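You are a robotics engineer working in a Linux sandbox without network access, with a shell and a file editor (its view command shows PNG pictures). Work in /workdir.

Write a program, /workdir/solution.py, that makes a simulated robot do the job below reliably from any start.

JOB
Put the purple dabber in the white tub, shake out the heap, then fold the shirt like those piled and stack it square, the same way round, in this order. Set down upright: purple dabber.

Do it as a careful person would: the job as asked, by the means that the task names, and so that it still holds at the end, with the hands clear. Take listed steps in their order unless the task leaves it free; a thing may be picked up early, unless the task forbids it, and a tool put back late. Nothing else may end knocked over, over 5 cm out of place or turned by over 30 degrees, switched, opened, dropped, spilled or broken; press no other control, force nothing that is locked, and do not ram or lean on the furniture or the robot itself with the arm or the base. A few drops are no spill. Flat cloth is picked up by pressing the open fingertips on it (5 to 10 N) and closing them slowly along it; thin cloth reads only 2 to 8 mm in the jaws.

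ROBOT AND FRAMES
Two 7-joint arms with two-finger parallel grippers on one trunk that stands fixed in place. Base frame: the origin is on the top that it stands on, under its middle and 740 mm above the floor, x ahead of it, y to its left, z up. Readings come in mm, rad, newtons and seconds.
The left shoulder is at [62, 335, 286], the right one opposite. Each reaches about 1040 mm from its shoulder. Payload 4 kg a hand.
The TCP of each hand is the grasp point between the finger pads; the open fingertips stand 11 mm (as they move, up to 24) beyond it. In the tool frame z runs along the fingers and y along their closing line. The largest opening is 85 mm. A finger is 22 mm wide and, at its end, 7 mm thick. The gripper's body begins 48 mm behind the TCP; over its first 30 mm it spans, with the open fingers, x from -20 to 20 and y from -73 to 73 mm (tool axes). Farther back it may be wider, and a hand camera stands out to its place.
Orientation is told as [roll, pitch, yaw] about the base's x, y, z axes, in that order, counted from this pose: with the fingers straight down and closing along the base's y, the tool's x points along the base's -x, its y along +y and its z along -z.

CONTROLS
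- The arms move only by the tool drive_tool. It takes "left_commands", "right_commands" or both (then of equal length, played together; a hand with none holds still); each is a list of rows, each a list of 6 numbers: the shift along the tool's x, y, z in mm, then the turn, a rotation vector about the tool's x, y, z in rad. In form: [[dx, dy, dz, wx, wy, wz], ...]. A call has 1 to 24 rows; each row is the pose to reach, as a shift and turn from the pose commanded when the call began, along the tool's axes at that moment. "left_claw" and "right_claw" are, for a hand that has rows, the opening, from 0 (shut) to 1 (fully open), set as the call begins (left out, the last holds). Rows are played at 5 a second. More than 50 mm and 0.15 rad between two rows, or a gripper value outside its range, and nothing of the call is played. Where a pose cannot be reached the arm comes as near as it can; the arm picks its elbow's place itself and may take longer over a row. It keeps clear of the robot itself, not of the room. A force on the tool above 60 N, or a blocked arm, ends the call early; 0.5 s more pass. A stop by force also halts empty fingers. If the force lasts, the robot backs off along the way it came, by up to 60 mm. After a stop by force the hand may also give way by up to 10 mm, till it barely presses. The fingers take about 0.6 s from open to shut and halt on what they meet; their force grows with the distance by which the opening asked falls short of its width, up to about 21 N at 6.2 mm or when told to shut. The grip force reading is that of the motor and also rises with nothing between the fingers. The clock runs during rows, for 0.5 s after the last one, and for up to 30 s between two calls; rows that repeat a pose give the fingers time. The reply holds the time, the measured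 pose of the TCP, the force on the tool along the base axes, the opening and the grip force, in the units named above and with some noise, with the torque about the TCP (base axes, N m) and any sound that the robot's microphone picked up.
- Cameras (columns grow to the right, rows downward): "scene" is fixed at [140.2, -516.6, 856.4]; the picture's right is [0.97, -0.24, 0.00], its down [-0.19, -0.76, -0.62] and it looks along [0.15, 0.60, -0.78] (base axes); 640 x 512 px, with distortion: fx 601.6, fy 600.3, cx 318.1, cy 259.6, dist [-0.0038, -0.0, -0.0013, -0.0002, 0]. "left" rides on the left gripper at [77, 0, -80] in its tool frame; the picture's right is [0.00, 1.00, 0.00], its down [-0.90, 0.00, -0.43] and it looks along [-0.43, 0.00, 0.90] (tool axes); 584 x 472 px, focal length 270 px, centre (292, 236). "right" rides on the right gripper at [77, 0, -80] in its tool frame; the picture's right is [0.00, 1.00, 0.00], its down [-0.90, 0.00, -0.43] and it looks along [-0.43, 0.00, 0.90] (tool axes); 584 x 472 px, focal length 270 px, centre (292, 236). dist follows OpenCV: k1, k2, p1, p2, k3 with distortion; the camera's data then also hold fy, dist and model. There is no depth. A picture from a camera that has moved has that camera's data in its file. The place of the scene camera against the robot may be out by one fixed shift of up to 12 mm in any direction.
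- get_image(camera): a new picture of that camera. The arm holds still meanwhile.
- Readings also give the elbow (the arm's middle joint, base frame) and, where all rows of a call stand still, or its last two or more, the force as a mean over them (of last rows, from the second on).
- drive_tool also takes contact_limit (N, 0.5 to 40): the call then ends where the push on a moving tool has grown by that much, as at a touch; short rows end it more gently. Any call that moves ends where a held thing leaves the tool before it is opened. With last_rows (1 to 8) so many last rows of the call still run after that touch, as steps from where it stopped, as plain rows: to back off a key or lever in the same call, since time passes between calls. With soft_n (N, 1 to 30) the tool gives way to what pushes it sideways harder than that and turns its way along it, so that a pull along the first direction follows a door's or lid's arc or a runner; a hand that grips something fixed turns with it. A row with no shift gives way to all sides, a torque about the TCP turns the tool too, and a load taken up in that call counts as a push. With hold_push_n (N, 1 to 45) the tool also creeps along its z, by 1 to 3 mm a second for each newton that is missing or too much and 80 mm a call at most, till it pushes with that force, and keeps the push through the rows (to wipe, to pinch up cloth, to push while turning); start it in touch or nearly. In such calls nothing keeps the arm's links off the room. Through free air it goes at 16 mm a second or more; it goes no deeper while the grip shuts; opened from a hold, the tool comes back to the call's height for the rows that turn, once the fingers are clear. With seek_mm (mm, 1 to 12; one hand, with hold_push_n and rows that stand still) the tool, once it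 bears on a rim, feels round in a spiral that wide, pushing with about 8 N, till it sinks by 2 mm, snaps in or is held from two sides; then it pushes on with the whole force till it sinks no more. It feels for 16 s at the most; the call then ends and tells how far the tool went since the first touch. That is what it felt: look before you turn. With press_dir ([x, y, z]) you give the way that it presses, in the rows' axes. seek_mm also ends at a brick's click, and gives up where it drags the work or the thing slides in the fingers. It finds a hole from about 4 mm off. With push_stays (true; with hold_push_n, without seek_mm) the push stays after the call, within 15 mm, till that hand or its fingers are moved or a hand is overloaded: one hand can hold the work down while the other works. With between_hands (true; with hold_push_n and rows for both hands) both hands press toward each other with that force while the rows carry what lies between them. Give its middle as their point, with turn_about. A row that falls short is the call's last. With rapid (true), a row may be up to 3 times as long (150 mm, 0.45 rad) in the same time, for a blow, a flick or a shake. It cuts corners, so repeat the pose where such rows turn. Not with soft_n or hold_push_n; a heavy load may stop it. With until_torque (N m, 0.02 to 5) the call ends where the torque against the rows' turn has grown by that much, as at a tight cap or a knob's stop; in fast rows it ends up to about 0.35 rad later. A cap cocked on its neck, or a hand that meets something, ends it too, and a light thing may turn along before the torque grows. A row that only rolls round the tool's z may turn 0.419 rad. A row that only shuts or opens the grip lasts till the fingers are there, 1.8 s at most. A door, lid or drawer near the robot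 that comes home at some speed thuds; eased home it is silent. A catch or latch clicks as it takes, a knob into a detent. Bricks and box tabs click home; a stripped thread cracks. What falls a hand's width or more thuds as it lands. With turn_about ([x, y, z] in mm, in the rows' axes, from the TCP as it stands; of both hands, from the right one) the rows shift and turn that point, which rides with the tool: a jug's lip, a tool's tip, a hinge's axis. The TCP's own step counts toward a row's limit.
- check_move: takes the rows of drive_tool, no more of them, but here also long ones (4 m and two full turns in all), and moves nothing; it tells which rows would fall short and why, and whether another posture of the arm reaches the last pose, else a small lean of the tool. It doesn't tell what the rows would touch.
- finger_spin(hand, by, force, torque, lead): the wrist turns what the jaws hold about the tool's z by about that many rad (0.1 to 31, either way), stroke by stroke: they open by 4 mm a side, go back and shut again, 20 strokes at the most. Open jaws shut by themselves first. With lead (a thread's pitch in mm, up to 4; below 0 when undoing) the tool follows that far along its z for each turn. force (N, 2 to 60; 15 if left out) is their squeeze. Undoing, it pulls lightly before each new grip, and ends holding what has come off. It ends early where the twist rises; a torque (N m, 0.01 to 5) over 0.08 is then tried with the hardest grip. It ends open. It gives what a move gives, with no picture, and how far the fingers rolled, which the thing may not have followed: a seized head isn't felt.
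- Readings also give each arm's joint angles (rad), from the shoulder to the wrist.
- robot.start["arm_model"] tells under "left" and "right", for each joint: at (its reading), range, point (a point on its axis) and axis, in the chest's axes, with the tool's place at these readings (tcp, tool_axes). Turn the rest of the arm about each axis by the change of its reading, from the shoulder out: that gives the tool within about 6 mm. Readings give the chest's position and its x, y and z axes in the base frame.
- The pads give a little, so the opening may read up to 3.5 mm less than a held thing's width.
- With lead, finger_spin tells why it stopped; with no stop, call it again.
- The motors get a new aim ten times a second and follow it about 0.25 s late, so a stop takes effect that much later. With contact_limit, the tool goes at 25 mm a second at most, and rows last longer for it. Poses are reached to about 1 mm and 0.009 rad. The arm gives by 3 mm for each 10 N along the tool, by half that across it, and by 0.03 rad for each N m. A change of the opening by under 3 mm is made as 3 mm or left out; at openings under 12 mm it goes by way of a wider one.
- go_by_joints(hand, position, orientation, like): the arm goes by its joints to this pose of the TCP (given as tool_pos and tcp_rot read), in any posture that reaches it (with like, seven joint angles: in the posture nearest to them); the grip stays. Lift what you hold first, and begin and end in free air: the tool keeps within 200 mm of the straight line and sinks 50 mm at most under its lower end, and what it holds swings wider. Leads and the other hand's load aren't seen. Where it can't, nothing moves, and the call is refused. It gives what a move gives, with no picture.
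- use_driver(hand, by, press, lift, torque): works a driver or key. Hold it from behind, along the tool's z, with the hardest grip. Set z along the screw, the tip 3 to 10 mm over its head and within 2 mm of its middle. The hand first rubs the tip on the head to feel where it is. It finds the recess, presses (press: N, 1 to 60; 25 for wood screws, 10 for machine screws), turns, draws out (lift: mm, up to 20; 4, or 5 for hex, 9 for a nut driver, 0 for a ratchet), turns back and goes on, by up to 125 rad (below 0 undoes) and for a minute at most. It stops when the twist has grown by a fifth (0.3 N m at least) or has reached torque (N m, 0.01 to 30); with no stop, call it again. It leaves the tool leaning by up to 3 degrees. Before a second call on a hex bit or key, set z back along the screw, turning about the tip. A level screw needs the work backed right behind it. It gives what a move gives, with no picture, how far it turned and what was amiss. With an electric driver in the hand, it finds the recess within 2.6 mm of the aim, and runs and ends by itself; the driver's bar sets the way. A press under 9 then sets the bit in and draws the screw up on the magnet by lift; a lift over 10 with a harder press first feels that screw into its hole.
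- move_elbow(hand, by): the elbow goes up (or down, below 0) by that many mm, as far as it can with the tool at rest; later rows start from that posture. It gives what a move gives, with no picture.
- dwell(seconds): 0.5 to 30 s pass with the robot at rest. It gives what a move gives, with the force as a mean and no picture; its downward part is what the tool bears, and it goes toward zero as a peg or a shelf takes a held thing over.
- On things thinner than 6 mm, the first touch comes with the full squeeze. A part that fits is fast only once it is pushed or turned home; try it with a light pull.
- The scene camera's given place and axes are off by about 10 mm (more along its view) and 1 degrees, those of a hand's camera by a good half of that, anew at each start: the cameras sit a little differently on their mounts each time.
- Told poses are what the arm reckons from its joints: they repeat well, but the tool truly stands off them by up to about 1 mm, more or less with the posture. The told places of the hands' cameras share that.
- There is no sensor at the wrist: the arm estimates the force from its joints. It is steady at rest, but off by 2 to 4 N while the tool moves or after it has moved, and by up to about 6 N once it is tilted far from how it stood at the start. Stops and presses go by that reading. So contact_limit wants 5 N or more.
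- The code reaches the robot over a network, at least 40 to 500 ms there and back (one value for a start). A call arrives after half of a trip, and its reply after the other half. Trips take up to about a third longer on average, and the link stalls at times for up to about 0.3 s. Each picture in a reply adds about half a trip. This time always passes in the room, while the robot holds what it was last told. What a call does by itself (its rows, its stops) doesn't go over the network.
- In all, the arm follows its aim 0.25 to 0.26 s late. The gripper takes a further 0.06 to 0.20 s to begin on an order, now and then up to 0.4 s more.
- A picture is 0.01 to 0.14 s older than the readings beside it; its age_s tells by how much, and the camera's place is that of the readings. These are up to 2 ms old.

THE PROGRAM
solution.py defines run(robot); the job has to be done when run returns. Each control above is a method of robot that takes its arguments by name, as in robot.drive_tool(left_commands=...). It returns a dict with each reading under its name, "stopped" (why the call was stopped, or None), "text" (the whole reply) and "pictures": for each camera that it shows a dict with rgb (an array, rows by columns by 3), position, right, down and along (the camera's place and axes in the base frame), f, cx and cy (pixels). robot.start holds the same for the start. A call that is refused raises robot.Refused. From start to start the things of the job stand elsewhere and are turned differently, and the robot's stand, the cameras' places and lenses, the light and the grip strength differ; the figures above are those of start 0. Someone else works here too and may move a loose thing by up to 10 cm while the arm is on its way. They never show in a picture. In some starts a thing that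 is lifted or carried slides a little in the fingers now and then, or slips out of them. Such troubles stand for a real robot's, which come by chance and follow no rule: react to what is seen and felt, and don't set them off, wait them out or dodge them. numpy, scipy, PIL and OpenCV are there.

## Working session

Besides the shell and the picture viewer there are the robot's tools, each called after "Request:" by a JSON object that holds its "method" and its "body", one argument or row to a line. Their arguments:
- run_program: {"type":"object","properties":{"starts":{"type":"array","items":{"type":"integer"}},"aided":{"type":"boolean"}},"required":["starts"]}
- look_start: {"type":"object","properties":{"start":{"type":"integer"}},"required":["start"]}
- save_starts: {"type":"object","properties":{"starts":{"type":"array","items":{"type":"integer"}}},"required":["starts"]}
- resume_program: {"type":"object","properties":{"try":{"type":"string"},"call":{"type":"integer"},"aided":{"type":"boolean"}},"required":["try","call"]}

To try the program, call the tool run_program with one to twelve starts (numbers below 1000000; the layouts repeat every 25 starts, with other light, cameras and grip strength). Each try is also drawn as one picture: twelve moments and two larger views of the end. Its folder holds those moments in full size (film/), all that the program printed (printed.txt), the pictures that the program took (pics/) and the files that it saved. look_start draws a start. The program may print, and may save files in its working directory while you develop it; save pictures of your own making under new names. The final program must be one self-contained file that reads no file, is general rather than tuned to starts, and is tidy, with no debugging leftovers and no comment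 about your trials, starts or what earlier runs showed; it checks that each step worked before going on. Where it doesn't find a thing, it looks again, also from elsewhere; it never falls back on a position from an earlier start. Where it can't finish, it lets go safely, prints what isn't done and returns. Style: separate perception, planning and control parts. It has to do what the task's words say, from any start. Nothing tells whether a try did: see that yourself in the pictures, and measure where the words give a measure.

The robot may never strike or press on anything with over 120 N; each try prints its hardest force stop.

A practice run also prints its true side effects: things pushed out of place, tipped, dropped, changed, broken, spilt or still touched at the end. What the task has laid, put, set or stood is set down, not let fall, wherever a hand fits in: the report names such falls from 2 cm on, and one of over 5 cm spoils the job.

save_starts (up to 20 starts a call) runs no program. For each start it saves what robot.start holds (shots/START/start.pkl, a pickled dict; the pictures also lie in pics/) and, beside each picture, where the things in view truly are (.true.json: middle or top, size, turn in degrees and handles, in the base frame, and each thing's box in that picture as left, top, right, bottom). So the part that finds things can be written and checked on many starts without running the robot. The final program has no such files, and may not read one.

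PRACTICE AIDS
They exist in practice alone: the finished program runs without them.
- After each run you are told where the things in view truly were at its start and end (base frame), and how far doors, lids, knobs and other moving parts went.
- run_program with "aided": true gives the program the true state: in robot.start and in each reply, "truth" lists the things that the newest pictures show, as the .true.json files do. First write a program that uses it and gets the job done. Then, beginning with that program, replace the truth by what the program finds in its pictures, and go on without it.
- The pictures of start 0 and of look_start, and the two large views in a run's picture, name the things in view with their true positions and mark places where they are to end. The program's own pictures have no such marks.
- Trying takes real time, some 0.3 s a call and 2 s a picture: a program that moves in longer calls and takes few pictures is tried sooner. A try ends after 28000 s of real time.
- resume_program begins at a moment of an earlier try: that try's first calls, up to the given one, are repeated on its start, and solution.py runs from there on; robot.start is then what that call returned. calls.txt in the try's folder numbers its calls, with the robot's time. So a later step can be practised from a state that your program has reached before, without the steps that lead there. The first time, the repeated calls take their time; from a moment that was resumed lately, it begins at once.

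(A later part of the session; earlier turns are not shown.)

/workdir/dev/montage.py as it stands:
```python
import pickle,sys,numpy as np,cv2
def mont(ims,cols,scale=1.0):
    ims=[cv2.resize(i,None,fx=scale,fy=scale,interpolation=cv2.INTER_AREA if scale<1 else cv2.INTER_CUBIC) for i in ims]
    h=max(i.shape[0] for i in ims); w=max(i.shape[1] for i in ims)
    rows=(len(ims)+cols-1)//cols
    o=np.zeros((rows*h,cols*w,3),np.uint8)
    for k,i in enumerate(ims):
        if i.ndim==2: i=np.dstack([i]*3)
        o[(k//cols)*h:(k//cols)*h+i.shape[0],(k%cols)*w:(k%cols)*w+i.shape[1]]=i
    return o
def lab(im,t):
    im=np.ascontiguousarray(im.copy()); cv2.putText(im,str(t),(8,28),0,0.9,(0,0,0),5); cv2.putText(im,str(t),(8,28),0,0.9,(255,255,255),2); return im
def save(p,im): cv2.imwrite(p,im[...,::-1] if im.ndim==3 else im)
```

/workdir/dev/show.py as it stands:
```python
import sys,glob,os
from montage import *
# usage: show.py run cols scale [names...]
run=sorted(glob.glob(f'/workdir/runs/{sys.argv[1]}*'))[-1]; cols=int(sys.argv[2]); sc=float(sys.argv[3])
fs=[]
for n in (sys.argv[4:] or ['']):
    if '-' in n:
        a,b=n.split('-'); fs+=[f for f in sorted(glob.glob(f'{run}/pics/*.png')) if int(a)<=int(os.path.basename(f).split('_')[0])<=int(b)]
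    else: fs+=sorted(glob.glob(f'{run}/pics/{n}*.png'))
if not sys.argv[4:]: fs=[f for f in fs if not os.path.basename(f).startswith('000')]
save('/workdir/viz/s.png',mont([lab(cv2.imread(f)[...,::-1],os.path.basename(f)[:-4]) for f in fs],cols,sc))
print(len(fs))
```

```bash
cd /workdir; d=$(ls -d runs/* | tail -1); cut -c1-250 $d/log.txt | uniq | sed "s/'corners.*'top_z/'top_z/"; python3 dev/show.py 013 4 0.75
```

```text
[down] t=75.5 (8s) L(204.1 156.8 27.1) w30.8 F(-2.1 0.4 14.0) R(201.3 -126.1 26.3) w30.0 F(-3.8 1.6 9.4) 
[close] t=76.8 (18s) L(205.2 155.9 27.0) w3.2 F(0.9 -0.4 11.7) R(202.1 -125.0 26.9) w3.6 F(-2.7 1.9 9.5) 
[lift] t=78.5 (46s) L(291.6 142.5 215.1) w3.2 F(-0.3 -0.1 -1.1) R(289.5 -111.5 214.8) w3.2 F(-1.4 -0.2 0.2) 
   truth {'centre': [379, 18, 77], 'top_z': 202, 'own_corners': [[552, 177, 2], [564, -131, 7], [276, -134, 109], [266, 156, 116]], 'lies_open': 0.66, 'neck': [248, 6, 134
   truth {'centre': [379, 17, 77], 'top_z': 202, 'own_corners': [[552, 177, 2], [564, -131, 7], [279, -131, 109], [274, 148, 111]], 'lies_open': 0.65, 'neck': [247, 6, 136
   truth {'centre': [379, 18, 77], 'top_z': 202, 'own_corners': [[552, 177, 2], [564, -131, 7], [281, -134, 109], [268, 153, 115]], 'lies_open': 0.66, 'neck': [247, 6, 136
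[shake] t=82.3 (101s) L(291.8 142.1 216.0) w2.8 F(1.0 0.2 2.5) R(289.5 -111.7 215.0) w3.2 F(-2.5 0.9 2.6) 
   truth {'centre': [376, 17, 75], 'top_z': 202, 'own_corners': [[552, 177, 2], [560, -131, 7], [282, -133, 108], [272, 149, 113]], 'lies_open': 0.64, 'neck': [250, 7, 131
   truth {'centre': [376, 17, 75], 'top_z': 202, 'own_corners': [[552, 177, 2], [560, -131, 7], [281, -133, 108], [271, 150, 113]], 'lies_open': 0.64, 'neck': [250, 7, 131
   truth {'centre': [376, 17, 75], 'top_z': 202, 'own_corners': [[552, 177, 2], [560, -131, 7], [281, -133, 108], [271, 149, 113]], 'lies_open': 0.64, 'neck': [250, 7, 131
[lay] t=85.5 (137s) L(192.5 91.8 36.2) w2.8 F(0.5 0.6 5.9) R(188.8 -62.0 35.9) w3.2 F(-2.5 1.8 3.4) 
   truth {'centre': [337, 17, 7], 'top_z': 33, 'own_corners': [[553, 179, 3], [557, -132, 7], [223, -132, 3], [218, 139, 6]], 'lies_open': 0.76, 'neck': [162, 10, 2]}
   truth {'centre': [337, 17, 7], 'top_z': 33, 'own_corners': [[553, 179, 3], [557, -132, 7], [223, -132, 2], [218, 139, 6]], 'lies_open': 0.76, 'neck': [162, 10, 2]}
[spread] t=87.5 (162s) L(172.2 144.3 34.3) w2.8 F(0.7 -2.5 1.9) R(168.9 -114.8 34.3) w3.2 F(-1.8 0.8 2.7) 
[open] t=88.8 (171s) L(172.2 144.4 34.0) w45.2 F(-0.1 -1.6 1.7) R(168.9 -114.7 34.1) w44.8 F(-1.9 0.7 2.3) 
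[up] t=90.0 (175s) L(172.0 144.5 143.9) w45.2 F(-0.8 -0.3 -1.5) R(169.3 -115.8 144.0) w44.8 F(-1.7 2.7 1.0) 
[look] t=92.7 (177s) L(441.2 30.4 399.6) w85.3 F(-0.6 1.3 1.1) R(379.5 -331.4 300.0) w44.8 F(-3.0 -0.5 1.3) 
   truth {'centre': [326, 12, 5], 'top_z': 31, 'own_corners': [[543, 178, 2], [549, -133, 7], [222, -160, 1], [207, 185, 6]], 'lies_open': 0.9, 'neck': [140, -11, 2]}
11
```

View /workdir/viz/s.png

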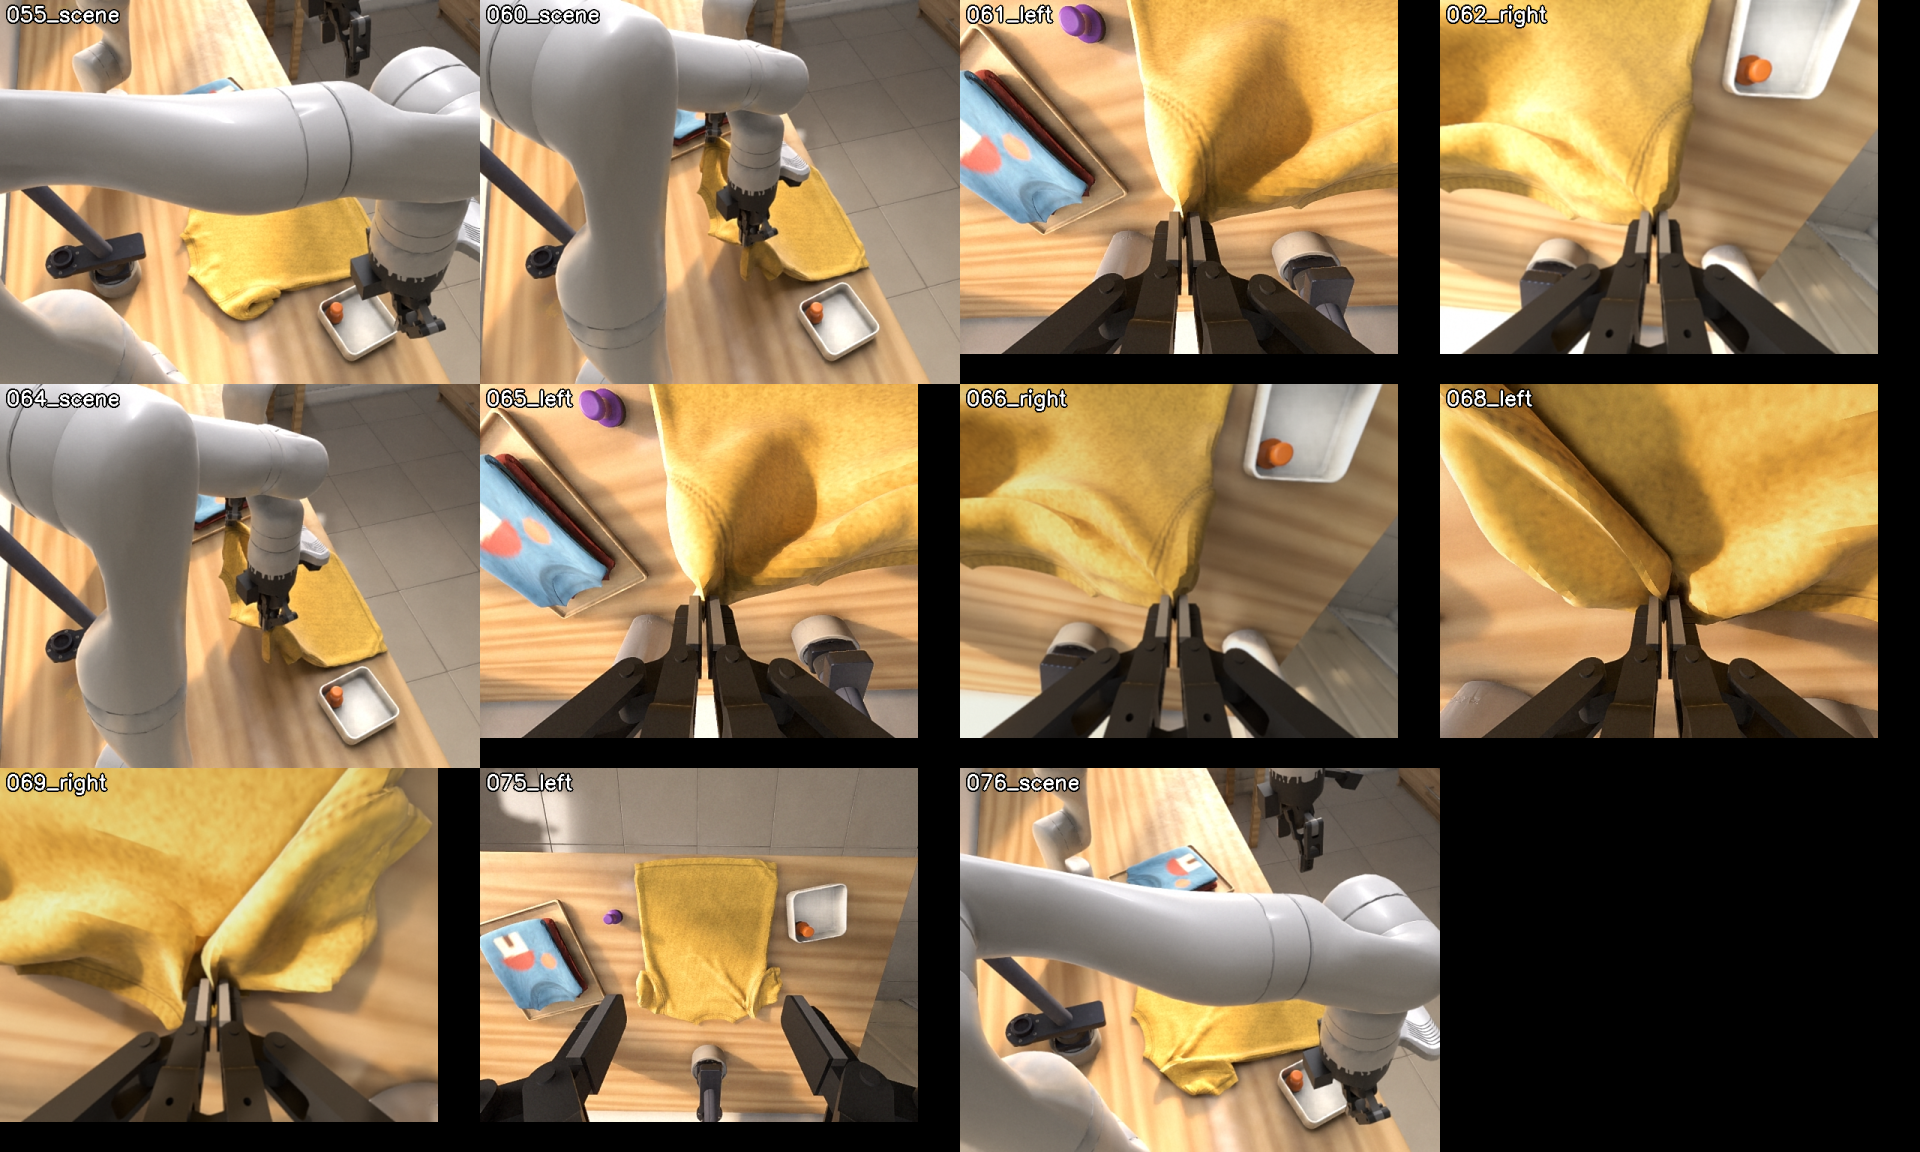

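```bash
cd /workdir && ls && ls dev && cat dev/lib1.py
```

```text
dev
pics
runs
shots
solution.py
start0
viz
cam.py
crop.py
e1.py
e10.py
e2.py
e3.py
e4.py
e5.py
e6.py
e7.py
e8.py
e9.py
k1.py
lib0.py
lib1.py
m1.py
m2.py
montage.py
show.py
t1.py
t2.py
t3.py
top.py
import time, pickle, json
_LOG=open('log.txt','w')
def print(*a,flush=True):
    _LOG.write(' '.join(map(str,a))+'\n'); _LOG.flush()
import numpy as np, cv2
from scipy.spatial.transform import Rotation as Rot
R0=np.diag([-1.,1.,-1.])
SH={'left':np.array([60.,330,286]),'right':np.array([60.,-330,286])}
UA,FA,HA=420.8,314.4,309.5
def rpy(r=0,p=0,y=0,deg=True):
    return Rot.from_euler('xyz',[r,p,y],degrees=deg).as_matrix()@R0
def tool(psi,tau=0,spin=0):
    return Rot.from_euler('ZYZ',[psi,-tau,spin],degrees=True).as_matrix()@np.diag([1.,-1,-1])
def az(h,p): return np.degrees(np.arctan2(p[1]-SH[h][1],p[0]-SH[h][0]))
def posture(h,p,R):
    v=np.array(p,float)-HA*R[:,2]-SH[h]; d=np.linalg.norm(v); dc=np.clip(d,120,UA+FA-1e-3)
    j4=np.arccos((dc*dc-UA*UA-FA*FA)/(2*UA*FA)); al=np.arccos((UA*UA+dc*dc-FA*FA)/(2*UA*dc))
    phi=np.arctan2(v[1],v[0]); j2=np.pi/2-np.arctan2(v[2],np.hypot(v[0],v[1]))-al
    F=Rot.from_euler('ZY',[phi,j2+j4]).as_matrix()
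    j5,j6,j7=Rot.from_matrix(F.T@R@np.diag([-1.,-1,1])).as_euler('ZYZ')
    if abs(j5)>np.pi/2+0.6: j5-=np.sign(j5)*np.pi; j6=-j6; j7-=np.sign(j7)*np.pi
    q=np.array([-phi,j2,0,j4,j5,j6,j7]) if h=='left' else np.array([phi,j2,0,j4,-j5,j6,-j7])
    return d,q
def strain(h,p,R):
    d,q=posture(h,p,R)
    return max(0,272-d)+max(0,d-712)+5*max(0,abs(np.degrees(q[5]))-108)
def ease(h,p,R):
    if strain(h,p,R)==0: return R
    a=np.radians(az(h,p)); ax=np.array([np.sin(a),-np.cos(a),0])
    best=None
    for k in range(1,90):
        for sg in (1,-1):
            Q=Rot.from_rotvec(ax*np.radians(k*sg)).as_matrix()@R; c=strain(h,p,Q)
            if c==0: return Q
            if best is None or c<best[0]: best=(c,Q)
    return best[1]
def ext(w): return 24-57+np.sqrt(57**2-(w/2*0.853)**2)
def proj(c,P):
    d=np.asarray(P,float)-c['position']; z=d@c['along']
    return np.stack([c['cx']+c['f']*(d@c['right'])/z,c['cy']+c.get('fy',c['f'])*(d@c['down'])/z],-1)
class Rig:
    def __init__(s,robot):
        s.r=robot; s.last=robot.start; s.cmd={}; s.T=time.time()
        if 'left_tool_pos' not in s.last: s.last=robot.dwell(seconds=0.5)
        s.sync(); s.truth=robot.start.get('truth')
    def pose(s,h):
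        return np.array(s.last[h+'_tool_pos'],float), rpy(*s.last[h+'_tcp_rot'],deg=False)
    def sync(s,hs=('left','right')):
        for h in hs: s.cmd[h]=s.pose(h)
    def took(s,rep,tag=''):
        if 'left_tool_pos' in rep: s.last=rep
        L=s.last; f=lambda v:' '.join(f'{x:.0f}' for x in v); g=lambda v:' '.join(f'{x:.1f}' for x in v)
        print(f"[{tag}] t={L['clock']} ({time.time()-s.T:.0f}s) L({g(L['left_tool_pos'])}) w{L['left_grip_width']} F({g(L['left_force'])}) R({g(L['right_tool_pos'])}) w{L['right_grip_width']} F({g(L['right_force'])}) {rep.get('stopped') or ''}",flush=True)
        extra=[l for l in rep['text'].split('\n') if not l.startswith(('left_','right_','chest','clock','left joints','right joints'))]
        if extra: print('   TEXT',extra, L['left_joint angles'],L['right_joint angles'])
        return rep
    def home(s,h,p,R):
        R=ease(h,p,R); d,q=posture(h,p,R)
        rep=s.took(s.r.go_by_joints(hand=h,position=[float(x) for x in p],orientation=Rot.from_matrix(R@R0.T).as_euler('xyz').tolist(),like=q.tolist()),'joints')
        print('   q',np.round(q,2),rep[h+'_joint angles']); s.sync([h])
    def play(s,paths,claw=None,tag='',**kw):
        n=len(next(iter(paths.values())))
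        for k in range(0,n,24):
            a=dict(kw)
            for h,P in paths.items():
                p0,Q=s.cmd[h]
                a[h+'_commands']=[[*map(float,Q.T@(p-p0)),*map(float,Rot.from_matrix(Q.T@R).as_rotvec())] for p,R in P[k:k+24]]
                if claw and h in claw and k==0: a[h+'_claw']=claw[h]
            rep=s.took(s.r.drive_tool(**a),tag)
            for h,P in paths.items(): s.cmd[h]=P[k:k+24][-1]
            bad=rep['stopped'] or 'out of reach' in rep['text'] or any(np.linalg.norm(s.pose(h)[0]-s.cmd[h][0])>12 for h in paths)
            if bad or 'hold_push_n' in kw:
                s.sync(list(paths))
                if bad: break
        return rep
    def go(s,claw=None,step=48,rstep=0.14,hold=0,tag='',n=None,kw={},**goals):
        wp={h:(g if isinstance(g,list) else [g]) for h,g in goals.items()}
        paths={h:[] for h in wp}; cur=dict(s.cmd)
        for i in range(len(next(iter(wp.values())))):
            m=n or 1; seg={}
            for h in wp:
                p,R=wp[h][i]; p=cur[h][0] if p is None else np.array(p,float); R=cur[h][1] if R is None else R
                R=ease(h,p,R); seg[h]=(p,R,Rot.from_matrix(cur[h][1].T@R).as_rotvec())
                m=max(m,int(np.ceil(np.linalg.norm(p-cur[h][0])/step)),int(np.ceil(np.linalg.norm(seg[h][2])/rstep)))
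            while True:
                out={}; ok=True
                for h,(p,R,w) in seg.items():
                    out[h]=[]; Rp=cur[h][1]
                    for j in range(1,m+1):
                        pj=cur[h][0]+(p-cur[h][0])*j/m; Rj=ease(h,pj,cur[h][1]@Rot.from_rotvec(w*j/m).as_matrix())
                        ok&=Rot.from_matrix(Rp.T@Rj).magnitude()<rstep*1.05 or j==1 and m>20; Rp=Rj; out[h].append((pj,Rj))
                if ok or m>40: break
                m+=1
            for h in wp: paths[h]+=out[h]; cur[h]=out[h][-1]
        for h in paths: paths[h]+= [paths[h][-1]]*hold
        return s.play(paths,claw,tag,**kw)
    def shirt(s,show=True):
        for t in s.truth or []:
            if t.get('name','').startswith('yellow'):
                if show: print('   truth',{k:v for k,v in t.items() if k not in('name','box')}.__repr__().replace('.0',''))
                return t
    def pic(s,c):
        rep=s.r.get_image(camera=c); s.truth=rep.get('truth'); s.shirt()
        return rep['pictures'][c]
def A(*v): return np.array(v,float)
def tip(p,R,h,w): return A(p[0],p[1],h+11*np.hypot(*R[:2,2]))-R[:,2]*ext(w)
def pinch(g,w=36,h=0,up=110,**pts):
    g.go(claw={k:w/85 for k in pts},tag='down',**{k:[(tip(p,R,up,w),R),(tip(p,R,15+h,w),R),(tip(p,R,h,w),R)] for k,(p,R) in pts.items()})
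    g.go(claw={k:0 for k in pts},tag='close',**{k:(None,None) for k in pts})
def letgo(g,hs=('left','right'),w=30,up=110):
    g.go(claw={k:w/85 for k in hs},tag='open',**{k:(None,None) for k in hs})
    g.go(tag='up',**{k:(g.cmd[k][0]+[0,0,up],None) for k in hs})
def look(g,p=(440,30,400)):
    g.go(right=(A(380,-330,300),tool(0,10)),left=(A(*p),tool(0,8)),claw={'left':1},tag='look')
    return g.pic('left')
def epinch(g,w=40,h=0,up=90,**pts):
    # pts: hand -> (point for inner finger, inward direction, R)
    P={k:(A(*p[:2],0),A(*d[:2],0),ease(k,tip(p,R,0,w),R)) for k,(p,d,R) in pts.items()}
    g.go(claw={k:w/85 for k in pts},tag='down',**{k:[(tip(p-d*w/2,R,z,w),R) for z in (up,15+h,h)] for k,(p,d,R) in P.items()})
    g.go(claw={k:0 for k in pts},tag='close',**{k:(tip(p-d*2,R,h-0.5,0),R) for k,(p,d,R) in P.items()})
    return {k:P[k][2] for k in P}
def arc(a,b,R,top,z1,n=8):
    out=[]
    for t in np.linspace(0,np.pi,n+1)[1:]:
        f=(1-np.cos(t))/2; out.append((tip(A(*a[:2],0)*(1-f)+A(*b[:2],0)*f,R,z1*f+top*np.sin(t),0),R))
    return out
```

```bash
cd /workdir && cat dev/cam.py dev/top.py dev/show.py dev/crop.py && for f in e3 e4 e5 e7 e9; do echo "#### $f"; cat dev/$f.py; done
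```

```text
import json,numpy as np,cv2,glob
def load(path):
    c=json.load(open(path[:-4]+'.json')); c={k:(np.array(v,float) if isinstance(v,list) else v) for k,v in c.items()}
    c['rgb']=cv2.imread(path)[...,::-1].copy(); return c
def proj(c,P):
    d=np.asarray(P,float)-c['position']; z=d@c['along']
    return np.stack([c['cx']+c['f']*(d@c['right'])/z,c['cy']+c.get('fy',c['f'])*(d@c['down'])/z],-1)
def back(c,uv,z=0):
    uv=np.asarray(uv,float); d=c['along']+(uv[...,:1]-c['cx'])/c['f']*c['right']+(uv[...,1:]-c['cy'])/c.get('fy',c['f'])*c['down']
    return c['position']+d*((z-c['position'][2])/d[...,2:])
def ortho(c,x0,x1,y0,y1,z=0,s=1.0):
    # rows: x, cols: y
    X,Y=np.meshgrid(np.arange(x0,x1,s),np.arange(y0,y1,s),indexing='ij')
    uv=proj(c,np.stack([X,Y,X*0+z],-1)).astype(np.float32)
    return cv2.remap(c['rgb'],uv[...,0],uv[...,1],cv2.INTER_CUBIC)
import sys,glob
from cam import *; from montage import *; from t3 import grid
# top.py cols scale x0 x1 y0 y1 z run:name ...
cols=int(sys.argv[1]); s=float(sys.argv[2]); x0,x1,y0,y1,z=map(int,sys.argv[3:8]); ims=[]
for a in sys.argv[8:]:
    r,n=a.split(':'); fs=sorted(glob.glob(f'/workdir/runs/{r}*/pics/*_left.png')) if n=='L' else sorted(glob.glob(f'/workdir/runs/{r}*/pics/{n}*.png'))
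    f=fs[-1]; ims.append(lab(grid(ortho(load(f),x0,x1,y0,y1,z,s),x0,y0,s),a))
save('/workdir/viz/t.png',mont(ims,cols))
import sys,glob,os
from montage import *
# usage: show.py run cols scale [names...]
run=sorted(glob.glob(f'/workdir/runs/{sys.argv[1]}*'))[-1]; cols=int(sys.argv[2]); sc=float(sys.argv[3])
fs=[]
for n in (sys.argv[4:] or ['']):
    if '-' in n:
        a,b=n.split('-'); fs+=[f for f in sorted(glob.glob(f'{run}/pics/*.png')) if int(a)<=int(os.path.basename(f).split('_')[0])<=int(b)]
    else: fs+=sorted(glob.glob(f'{run}/pics/{n}*.png'))
if not sys.argv[4:]: fs=[f for f in fs if not os.path.basename(f).startswith('000')]
save('/workdir/viz/s.png',mont([lab(cv2.imread(f)[...,::-1],os.path.basename(f)[:-4]) for f in fs],cols,sc))
print(len(fs))
import sys,glob
from montage import *
# crop.py cols scale run:name:x:y:w:h ...
ims=[]
for a in sys.argv[3:]:
    r,n,x,y,w,h=a.split(':'); f=sorted(glob.glob(f'/workdir/runs/{r}*/pics/{n}*.png'))[0]; x,y,w,h=map(int,(x,y,w,h))
    ims.append(lab(cv2.resize(cv2.imread(f)[y:y+h,x:x+w,::-1],None,fx=float(sys.argv[2]),fy=float(sys.argv[2]),interpolation=cv2.INTER_CUBIC),n))
save('/workdir/viz/s.png',mont(ims,int(sys.argv[1])))
#### e3
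def run(robot):
    g=Rig(robot)
    g.home('left',A(330,80,300),tool(-50,10)); g.home('right',A(380,-260,300),tool(10,0))
    pr=A(300,-303,0); pl=A(168,-160,0)
    Rr=tool(-25,-15); Rl=tool(-75,30)
    def tip(p,R,h,w): return p+[0,0,h+11*np.hypot(*R[:2,2])]-R[:,2]*ext(w)
    g.go(right=[(tip(pr,Rr,130,40),Rr)],left=[(tip(pl,Rl,130,40),Rl)],claw={'left':.5,'right':.5},tag='above')
    g.pic('left'); g.pic('right')
    g.go(right=[(tip(pr,Rr,20,40),Rr),(tip(pr,Rr,0,40),Rr)],left=[(tip(pl,Rl,20,40),Rl),(tip(pl,Rl,0,40),Rl)],tag='down')
    g.go(right=(None,None),left=(None,None),claw={'left':0,'right':0},tag='close')
    g.go(right=[(pr+[20,0,200],None),(A(330,-170,480),tool(30,25))],left=[(pl+[30,30,200],None),(A(300,150,480),tool(-35,25))],tag='lift')
    g.pic('scene')
#### e4
def run(robot):
    g=Rig(robot); yc=20
    for sp in (390,420,445,465):
        g.go(right=(A(400,yc-sp/2,480),tool(40,25)),left=(A(400,yc+sp/2,480),tool(-40,25)),tag=f'span {sp}',hold=2)
        g.pic('right')
        Fy=g.last['right_force'][1]-g.last['left_force'][1]
        if Fy>14 or g.shirt(False)['neck'][2]>465: break
    def both(pts,**k): return g.go(right=[(A(x,yc-sp/2,z),None) for x,z in pts],left=[(A(x,yc+sp/2,z),None) for x,z in pts],**k)
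    sp-=15
    both([(400,400),(400,480),(400,400),(400,480),(400,480)],step=140,rstep=.4,kw={'rapid':True},tag='shake')
    g.pic('scene')
    both([(530,440),(530,380),(420,230),(280,110),(140,45)],tag='lay')
    g.pic('scene')
    g.go(right=(None,None),left=(None,None),claw={'left':.5,'right':.5},tag='open')
    g.go(right=[(A(200,-200,200),None),(A(380,-330,350),tool(0,10))],left=[(A(200,220,200),None),(A(380,30,520),tool(-5,15))],tag='up')
    g.go(left=(None,None),claw={'left':1})
    g.pic('left'); g.pic('scene')
#### e5
def run(robot):
    g=Rig(robot)
    a,b=A(362,176,0),A(416,-125,0); u=(a-b)/np.linalg.norm(a-b); v=A(-u[1],u[0],0)
    pl=a-u*20+v*20; pr=b+u*20+v*20
    Rl=tool(-35,0); Rr=tool(55,0); w=36
    g.go(right=[(tip(pr,Rr,130,w),Rr),(tip(pr,Rr,15,w),Rr),(tip(pr,Rr,0,w),Rr)],left=[(tip(pl,Rl,130,w),Rl),(tip(pl,Rl,15,w),Rl),(tip(pl,Rl,0,w),Rl)],claw={'left':w/85,'right':w/85},tag='down')
    g.go(right=(None,None),left=(None,None),claw={'left':0,'right':0},tag='close')
    sp=275; yc=30
    def both(pts,**k): return g.go(right=[(A(x,yc-sp/2,z),tool(35,t)) for x,z,t in pts],left=[(A(x,yc+sp/2,z),tool(-35,t)) for x,z,t in pts],**k)
    both([(360,150,0),(330,520,25)],tag='lift')
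    g.pic('scene')
    both([(330,420,25),(330,520,25),(330,420,25),(330,520,25),(330,520,25)],step=140,rstep=.4,kw={'rapid':True},tag='shake')
    g.pic('scene')
    both([(200,500,20),(150,420,15),(290,230,5),(420,100,0),(540,35,0)],tag='lay')
    g.pic('scene')
    g.go(right=(None,None),left=(None,None),claw={'left':.5,'right':.5},tag='open')
    g.go(right=[(A(540,-130,100),None),(A(380,-330,350),tool(0,10))],left=[(A(540,190,100),None),(A(440,30,450),tool(0,8))],tag='up')
    g.go(left=(None,None),claw={'left':1})
    g.pic('left'); g.pic('scene')
#### e7
def run(robot):
    g=Rig(robot)
    R=epinch(g,right=((240,-147),(0,1),tool(0,0)),left=((532,-119),(0,1),tool(0,0)))
    g.go(right=arc((240,-147),(240,-11),R['right'],50,12),left=arc((532,-119),(532,-29),R['left'],35,8),tag='fold')
    g.pic('left'); g.pic('right')
    letgo(g,w=55,up=100); look(g)
    R=epinch(g,left=((250,198),(0,-1),tool(0,0)),right=((528,156),(0,-1),tool(0,0)))
    g.go(left=arc((250,198),(250,14),R['left'],65,12),right=arc((528,156),(528,64),R['right'],35,8),tag='fold')
    g.pic('left'); g.pic('right')
    letgo(g,w=55,up=100); look(g); g.pic('scene')
#### e9
def run(robot):
    g=Rig(robot)
    g.go(left=(A(300,130,250),tool(45,0)),right=(A(300,-100,250),tool(-45,0)),claw={'left':.5,'right':.5})
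    yl,yr=86,-52
    Rl,Rr=tool(90,-14),tool(-90,-14)
    pinch(g,w=40,h=0,left=(A(205,yl,0),Rl),right=(A(198,yr,0),Rr))
    g.pic('left'); g.pic('right')
    def both(pts,tilt=-14,**k): return g.go(left=[(tip(A(x,yl,0),tool(90,tilt),z,0),tool(90,tilt)) for x,z in pts],right=[(tip(A(x,yr,0),tool(-90,tilt),z,0),tool(-90,tilt)) for x,z in pts],**k)
    if both([(225,110),(300,240),(400,350),(460,410)],tag='lift',hold=2)['stopped']: return
    g.pic('scene'); g.pic('left'); g.pic('right')
    both([(470,375),(440,320),(350,230),(290,175),(330,140),(400,90),(430,30)],tag='lay',step=35)
    g.pic('scene')
    g.go(left=(tip(A(443,yl,0),Rl,28,30),None),right=(tip(A(443,yr,0),Rr,28,30),None),claw={'left':.4,'right':.4},tag='open')
    both([(490,22),(510,120)],tag='wipe')
    g.go(left=(A(380,150,300),tool(30,0)),right=(A(380,-200,300),tool(-30,0)))
    look(g,(380,20,300)); g.pic('scene')
```

View /workdir/start0/pics/000_scene.png

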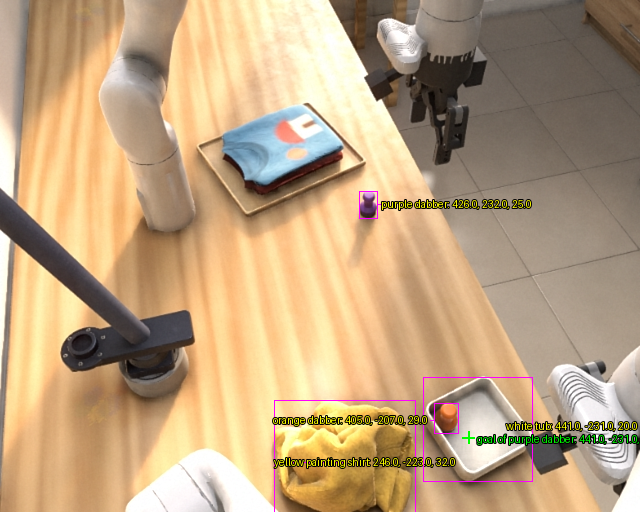

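```bash
cd /workdir && ls runs runs/* | head -120; cat shots/0/pics/000_scene.true.json | head -c 4000
```

```text
runs:
002_start1
004_start0
005_start0
006_start0
006_start25
006_start50
006_start75
007_start0
008_start0
009_start0
010_start0
011_start0
012_start0
013_start0

runs/002_start1:
pics

runs/004_start0:
calls.txt
film
film.png
pics
printed.txt
solution.py

runs/005_start0:
calls.txt
film
film.png
pics
printed.txt
solution.py

runs/006_start0:
calls.txt
film
film.png
pics
printed.txt
solution.py

runs/006_start25:
calls.txt
film
film.png
pics
printed.txt
solution.py

runs/006_start50:
calls.txt
film
film.png
pics
printed.txt
solution.py

runs/006_start75:
calls.txt
film
film.png
pics
printed.txt
solution.py

runs/007_start0:
calls.txt
film
film.png
log.txt
pics
printed.txt
solution.py

runs/008_start0:
calls.txt
film
film.png
log.txt
pics
printed.txt
solution.py

runs/009_start0:
calls.txt
film
film.png
log.txt
pics
printed.txt
solution.py

runs/010_start0:
calls.txt
film
film.png
log.txt
pics
printed.txt
solution.py

runs/011_start0:
calls.txt
film
film.png
log.txt
pics
printed.txt
solution.py

runs/012_start0:
calls.txt
film
film.png
log.txt
pics
printed.txt
solution.py
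{"time_s": 0.0, "things": [{"name": "purple dabber", "centre": [426.0, 232.0, 25.0], "size": [34.0, 34.0, 50.0], "yaw": 113.0, "tilt": 0, "foot_top_z": [0.0, 50.0], "box": [359, 191, 377, 218]}, {"name": "dabber tub", "top": [441.0, -231.0, 4.0], "size": [109.0, 109.0], "yaw": 102.0}, {"name": "yellow painting shirt", "centre": [246.0, -223.0, 32.0], "corners": [[346.0, -197.0, 2.0], [237.0, -122.0, 3.0], [149.0, -237.0, 7.0], [288.0, -318.0, 14.0]], "top_z": 111.0, "own_corners": [[242.0, -174.0, 1.0], [267.0, -235.0, 1.0], [298.0, -294.0, 1.0], [184.0, -185.0, 1.0]], "lies_open": 0.19, "neck": [270.0, -257.0, 34.0], "box": [274, 400, 415, 519]}, {"name": "white tub", "centre": [441.0, -231.0, 20.0], "size": [115.0, 115.0, 40.0], "yaw": 102.0, "tilt": 0, "foot_top_z": [0.0, 40.0], "box": [423, 377, 532, 481]}, {"name": "orange dabber", "centre": [405.0, -207.0, 29.0], "size": [34.0, 34.0, 50.0], "yaw": 102.0, "tilt": 0, "foot_top_z": [4.0, 54.0], "box": [434, 403, 458, 433]}]}
```

```bash
cd /workdir && python3 dev/top.py 2 1.2 40 640 -330 330 0 007:L 008:L 010:L 013:L
```

```text
(no output)
```

View /workdir/viz/t.png

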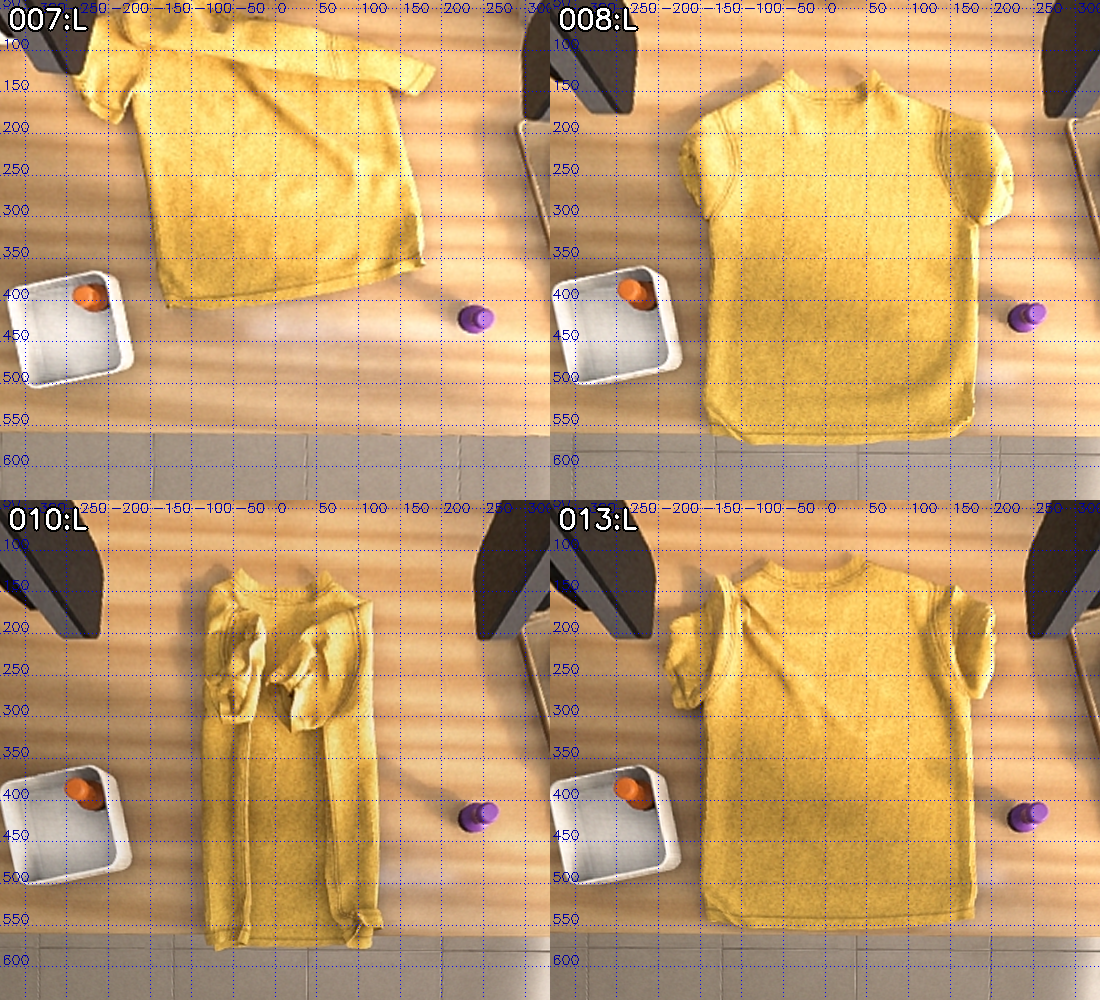

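```bash
cd /workdir && ls runs/012_start0/pics runs/013_start0/pics; cut -c1-260 runs/012_start0/log.txt; python3 dev/show.py 012 3 0.8
```

```text
runs/012_start0/pics:
080_scene.json
080_scene.png
085_left.json
085_left.png
086_right.json
086_right.png
089_scene.json
089_scene.png
090_left.json
090_left.png
091_right.json
091_right.png
093_scene.json
093_scene.png
099_left.json
099_left.png
100_scene.json
100_scene.png

runs/013_start0/pics:
055_scene.json
055_scene.png
060_scene.json
060_scene.png
061_left.json
061_left.png
062_right.json
062_right.png
064_scene.json
064_scene.png
065_left.json
065_left.png
066_right.json
066_right.png
068_left.json
068_left.png
069_right.json
069_right.png
075_left.json
075_left.png
076_scene.json
076_scene.png
[] t=105.1 (3s) L(300.6 129.3 249.9) w42.0 F(1.0 1.6 0.8) R(299.6 -101.3 250.2) w42.8 F(-0.7 1.3 0.3) 
[down] t=107.8 (13s) L(207.6 90.8 26.6) w41.2 F(2.8 1.0 11.1) R(199.3 -58.5 27.0) w41.6 F(-3.3 -0.5 10.8) 
[close] t=110.3 (46s) L(207.8 90.9 28.2) w4.1 F(2.4 2.1 16.7) R(199.9 -57.9 28.9) w5.2 F(0.5 1.6 14.5) 
   truth {'centre': [343, 16, 7], 'corners': [[567, -74, 11], [568, 118, 1], [185, 104, 11], [148, -45, 12]], 'top_z': 38, 'own_corners': [[545, 96, 28], [560, -37, 17], [269, -43, 34], [266, 15, 19]], 'lies_open': 0.55, 'neck': [163, 9, 4]}
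   truth {'centre': [343, 16, 7], 'corners': [[567, -74, 11], [568, 118, 1], [185, 104, 11], [148, -45, 12]], 'top_z': 38, 'own_corners': [[545, 96, 28], [560, -37, 17], [269, -43, 34], [266, 15, 19]], 'lies_open': 0.55, 'neck': [163, 9, 4]}
[lift] t=115.3 (129s) L(460.1 90.7 435.8) w3.6 F(0.4 -0.8 -0.8) R(459.4 -58.2 436.3) w4.1 F(-2.1 0.0 2.4) 
   truth {'centre': [469, 11, 263], 'corners': [[506, -65, 54], [514, 81, 345], [432, 96, 408], [425, -62, 410]], 'top_z': 434, 'own_corners': [[486, -2, 58], [502, -16, 50], [516, -32, 344], [510, 73, 353]], 'lies_open': 0.11, 'neck': [424, 5, 398]}
   truth {'centre': [465, 11, 263], 'corners': [[496, -66, 53], [514, 80, 345], [432, 96, 409], [425, -62, 410]], 'top_z': 434, 'own_corners': [[475, -3, 58], [491, -16, 49], [516, -32, 344], [510, 72, 353]], 'lies_open': 0.11, 'neck': [424, 5, 398]}
   truth {'centre': [463, 11, 263], 'corners': [[489, -67, 52], [513, 80, 345], [432, 96, 409], [425, -62, 410]], 'top_z': 434, 'own_corners': [[470, -3, 58], [485, -17, 49], [515, -32, 343], [509, 72, 352]], 'lies_open': 0.1, 'neck': [423, 5, 398]}
[lay] t=120.4 (205s) L(430.2 92.6 55.9) w3.6 F(0.1 0.4 -0.7) R(429.1 -57.9 56.6) w4.1 F(-2.4 -0.3 1.8) 
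   truth {'centre': [404, 15, 18], 'corners': [[498, -51, 13], [513, 63, 16], [321, 88, 19], [326, -77, 13]], 'top_z': 62, 'own_corners': [[484, 9, 6], [496, -2, 9], [421, -50, 6], [405, 66, 12]], 'lies_open': 0.22, 'neck': [394, 3, 46]}
[open] t=122.1 (231s) L(442.8 91.6 53.3) w33.6 F(-0.2 0.8 -0.5) R(442.2 -58.1 53.4) w34.0 F(-1.8 0.8 1.6) 
[wipe] t=124.3 (256s) L(510.2 92.2 145.8) w33.6 F(2.3 0.7 1.9) R(509.2 -58.2 146.4) w34.0 F(-2.5 2.1 0.5) 
[] t=126.7 (263s) L(380.2 149.5 300.0) w33.6 F(0.2 0.7 0.9) R(379.0 -200.7 300.5) w34.0 F(-3.1 0.6 1.7) 
[look] t=128.4 (266s) L(380.1 19.3 299.1) w84.8 F(-0.9 1.1 1.0) R(379.2 -330.8 300.9) w34.0 F(-1.4 1.7 -0.4) 
   truth {'centre': [407, 15, 19], 'corners': [[497, -54, 20], [514, 65, 14], [320, 87, 19], [328, -78, 12]], 'top_z': 73, 'own_corners': [[486, 10, 7], [496, -1, 4], [424, -50, 9], [404, 66, 13]], 'lies_open': 0.22, 'neck': [410, 2, 53]}
   truth {'centre': [407, 15, 19], 'corners': [[497, -54, 20], [514, 65, 14], [320, 87, 19], [328, -78, 12]], 'top_z': 73, 'own_corners': [[486, 10, 7], [496, -1, 4], [424, -50, 9], [404, 66, 13]], 'lies_open': 0.22, 'neck': [410, 2, 53]}
9
```

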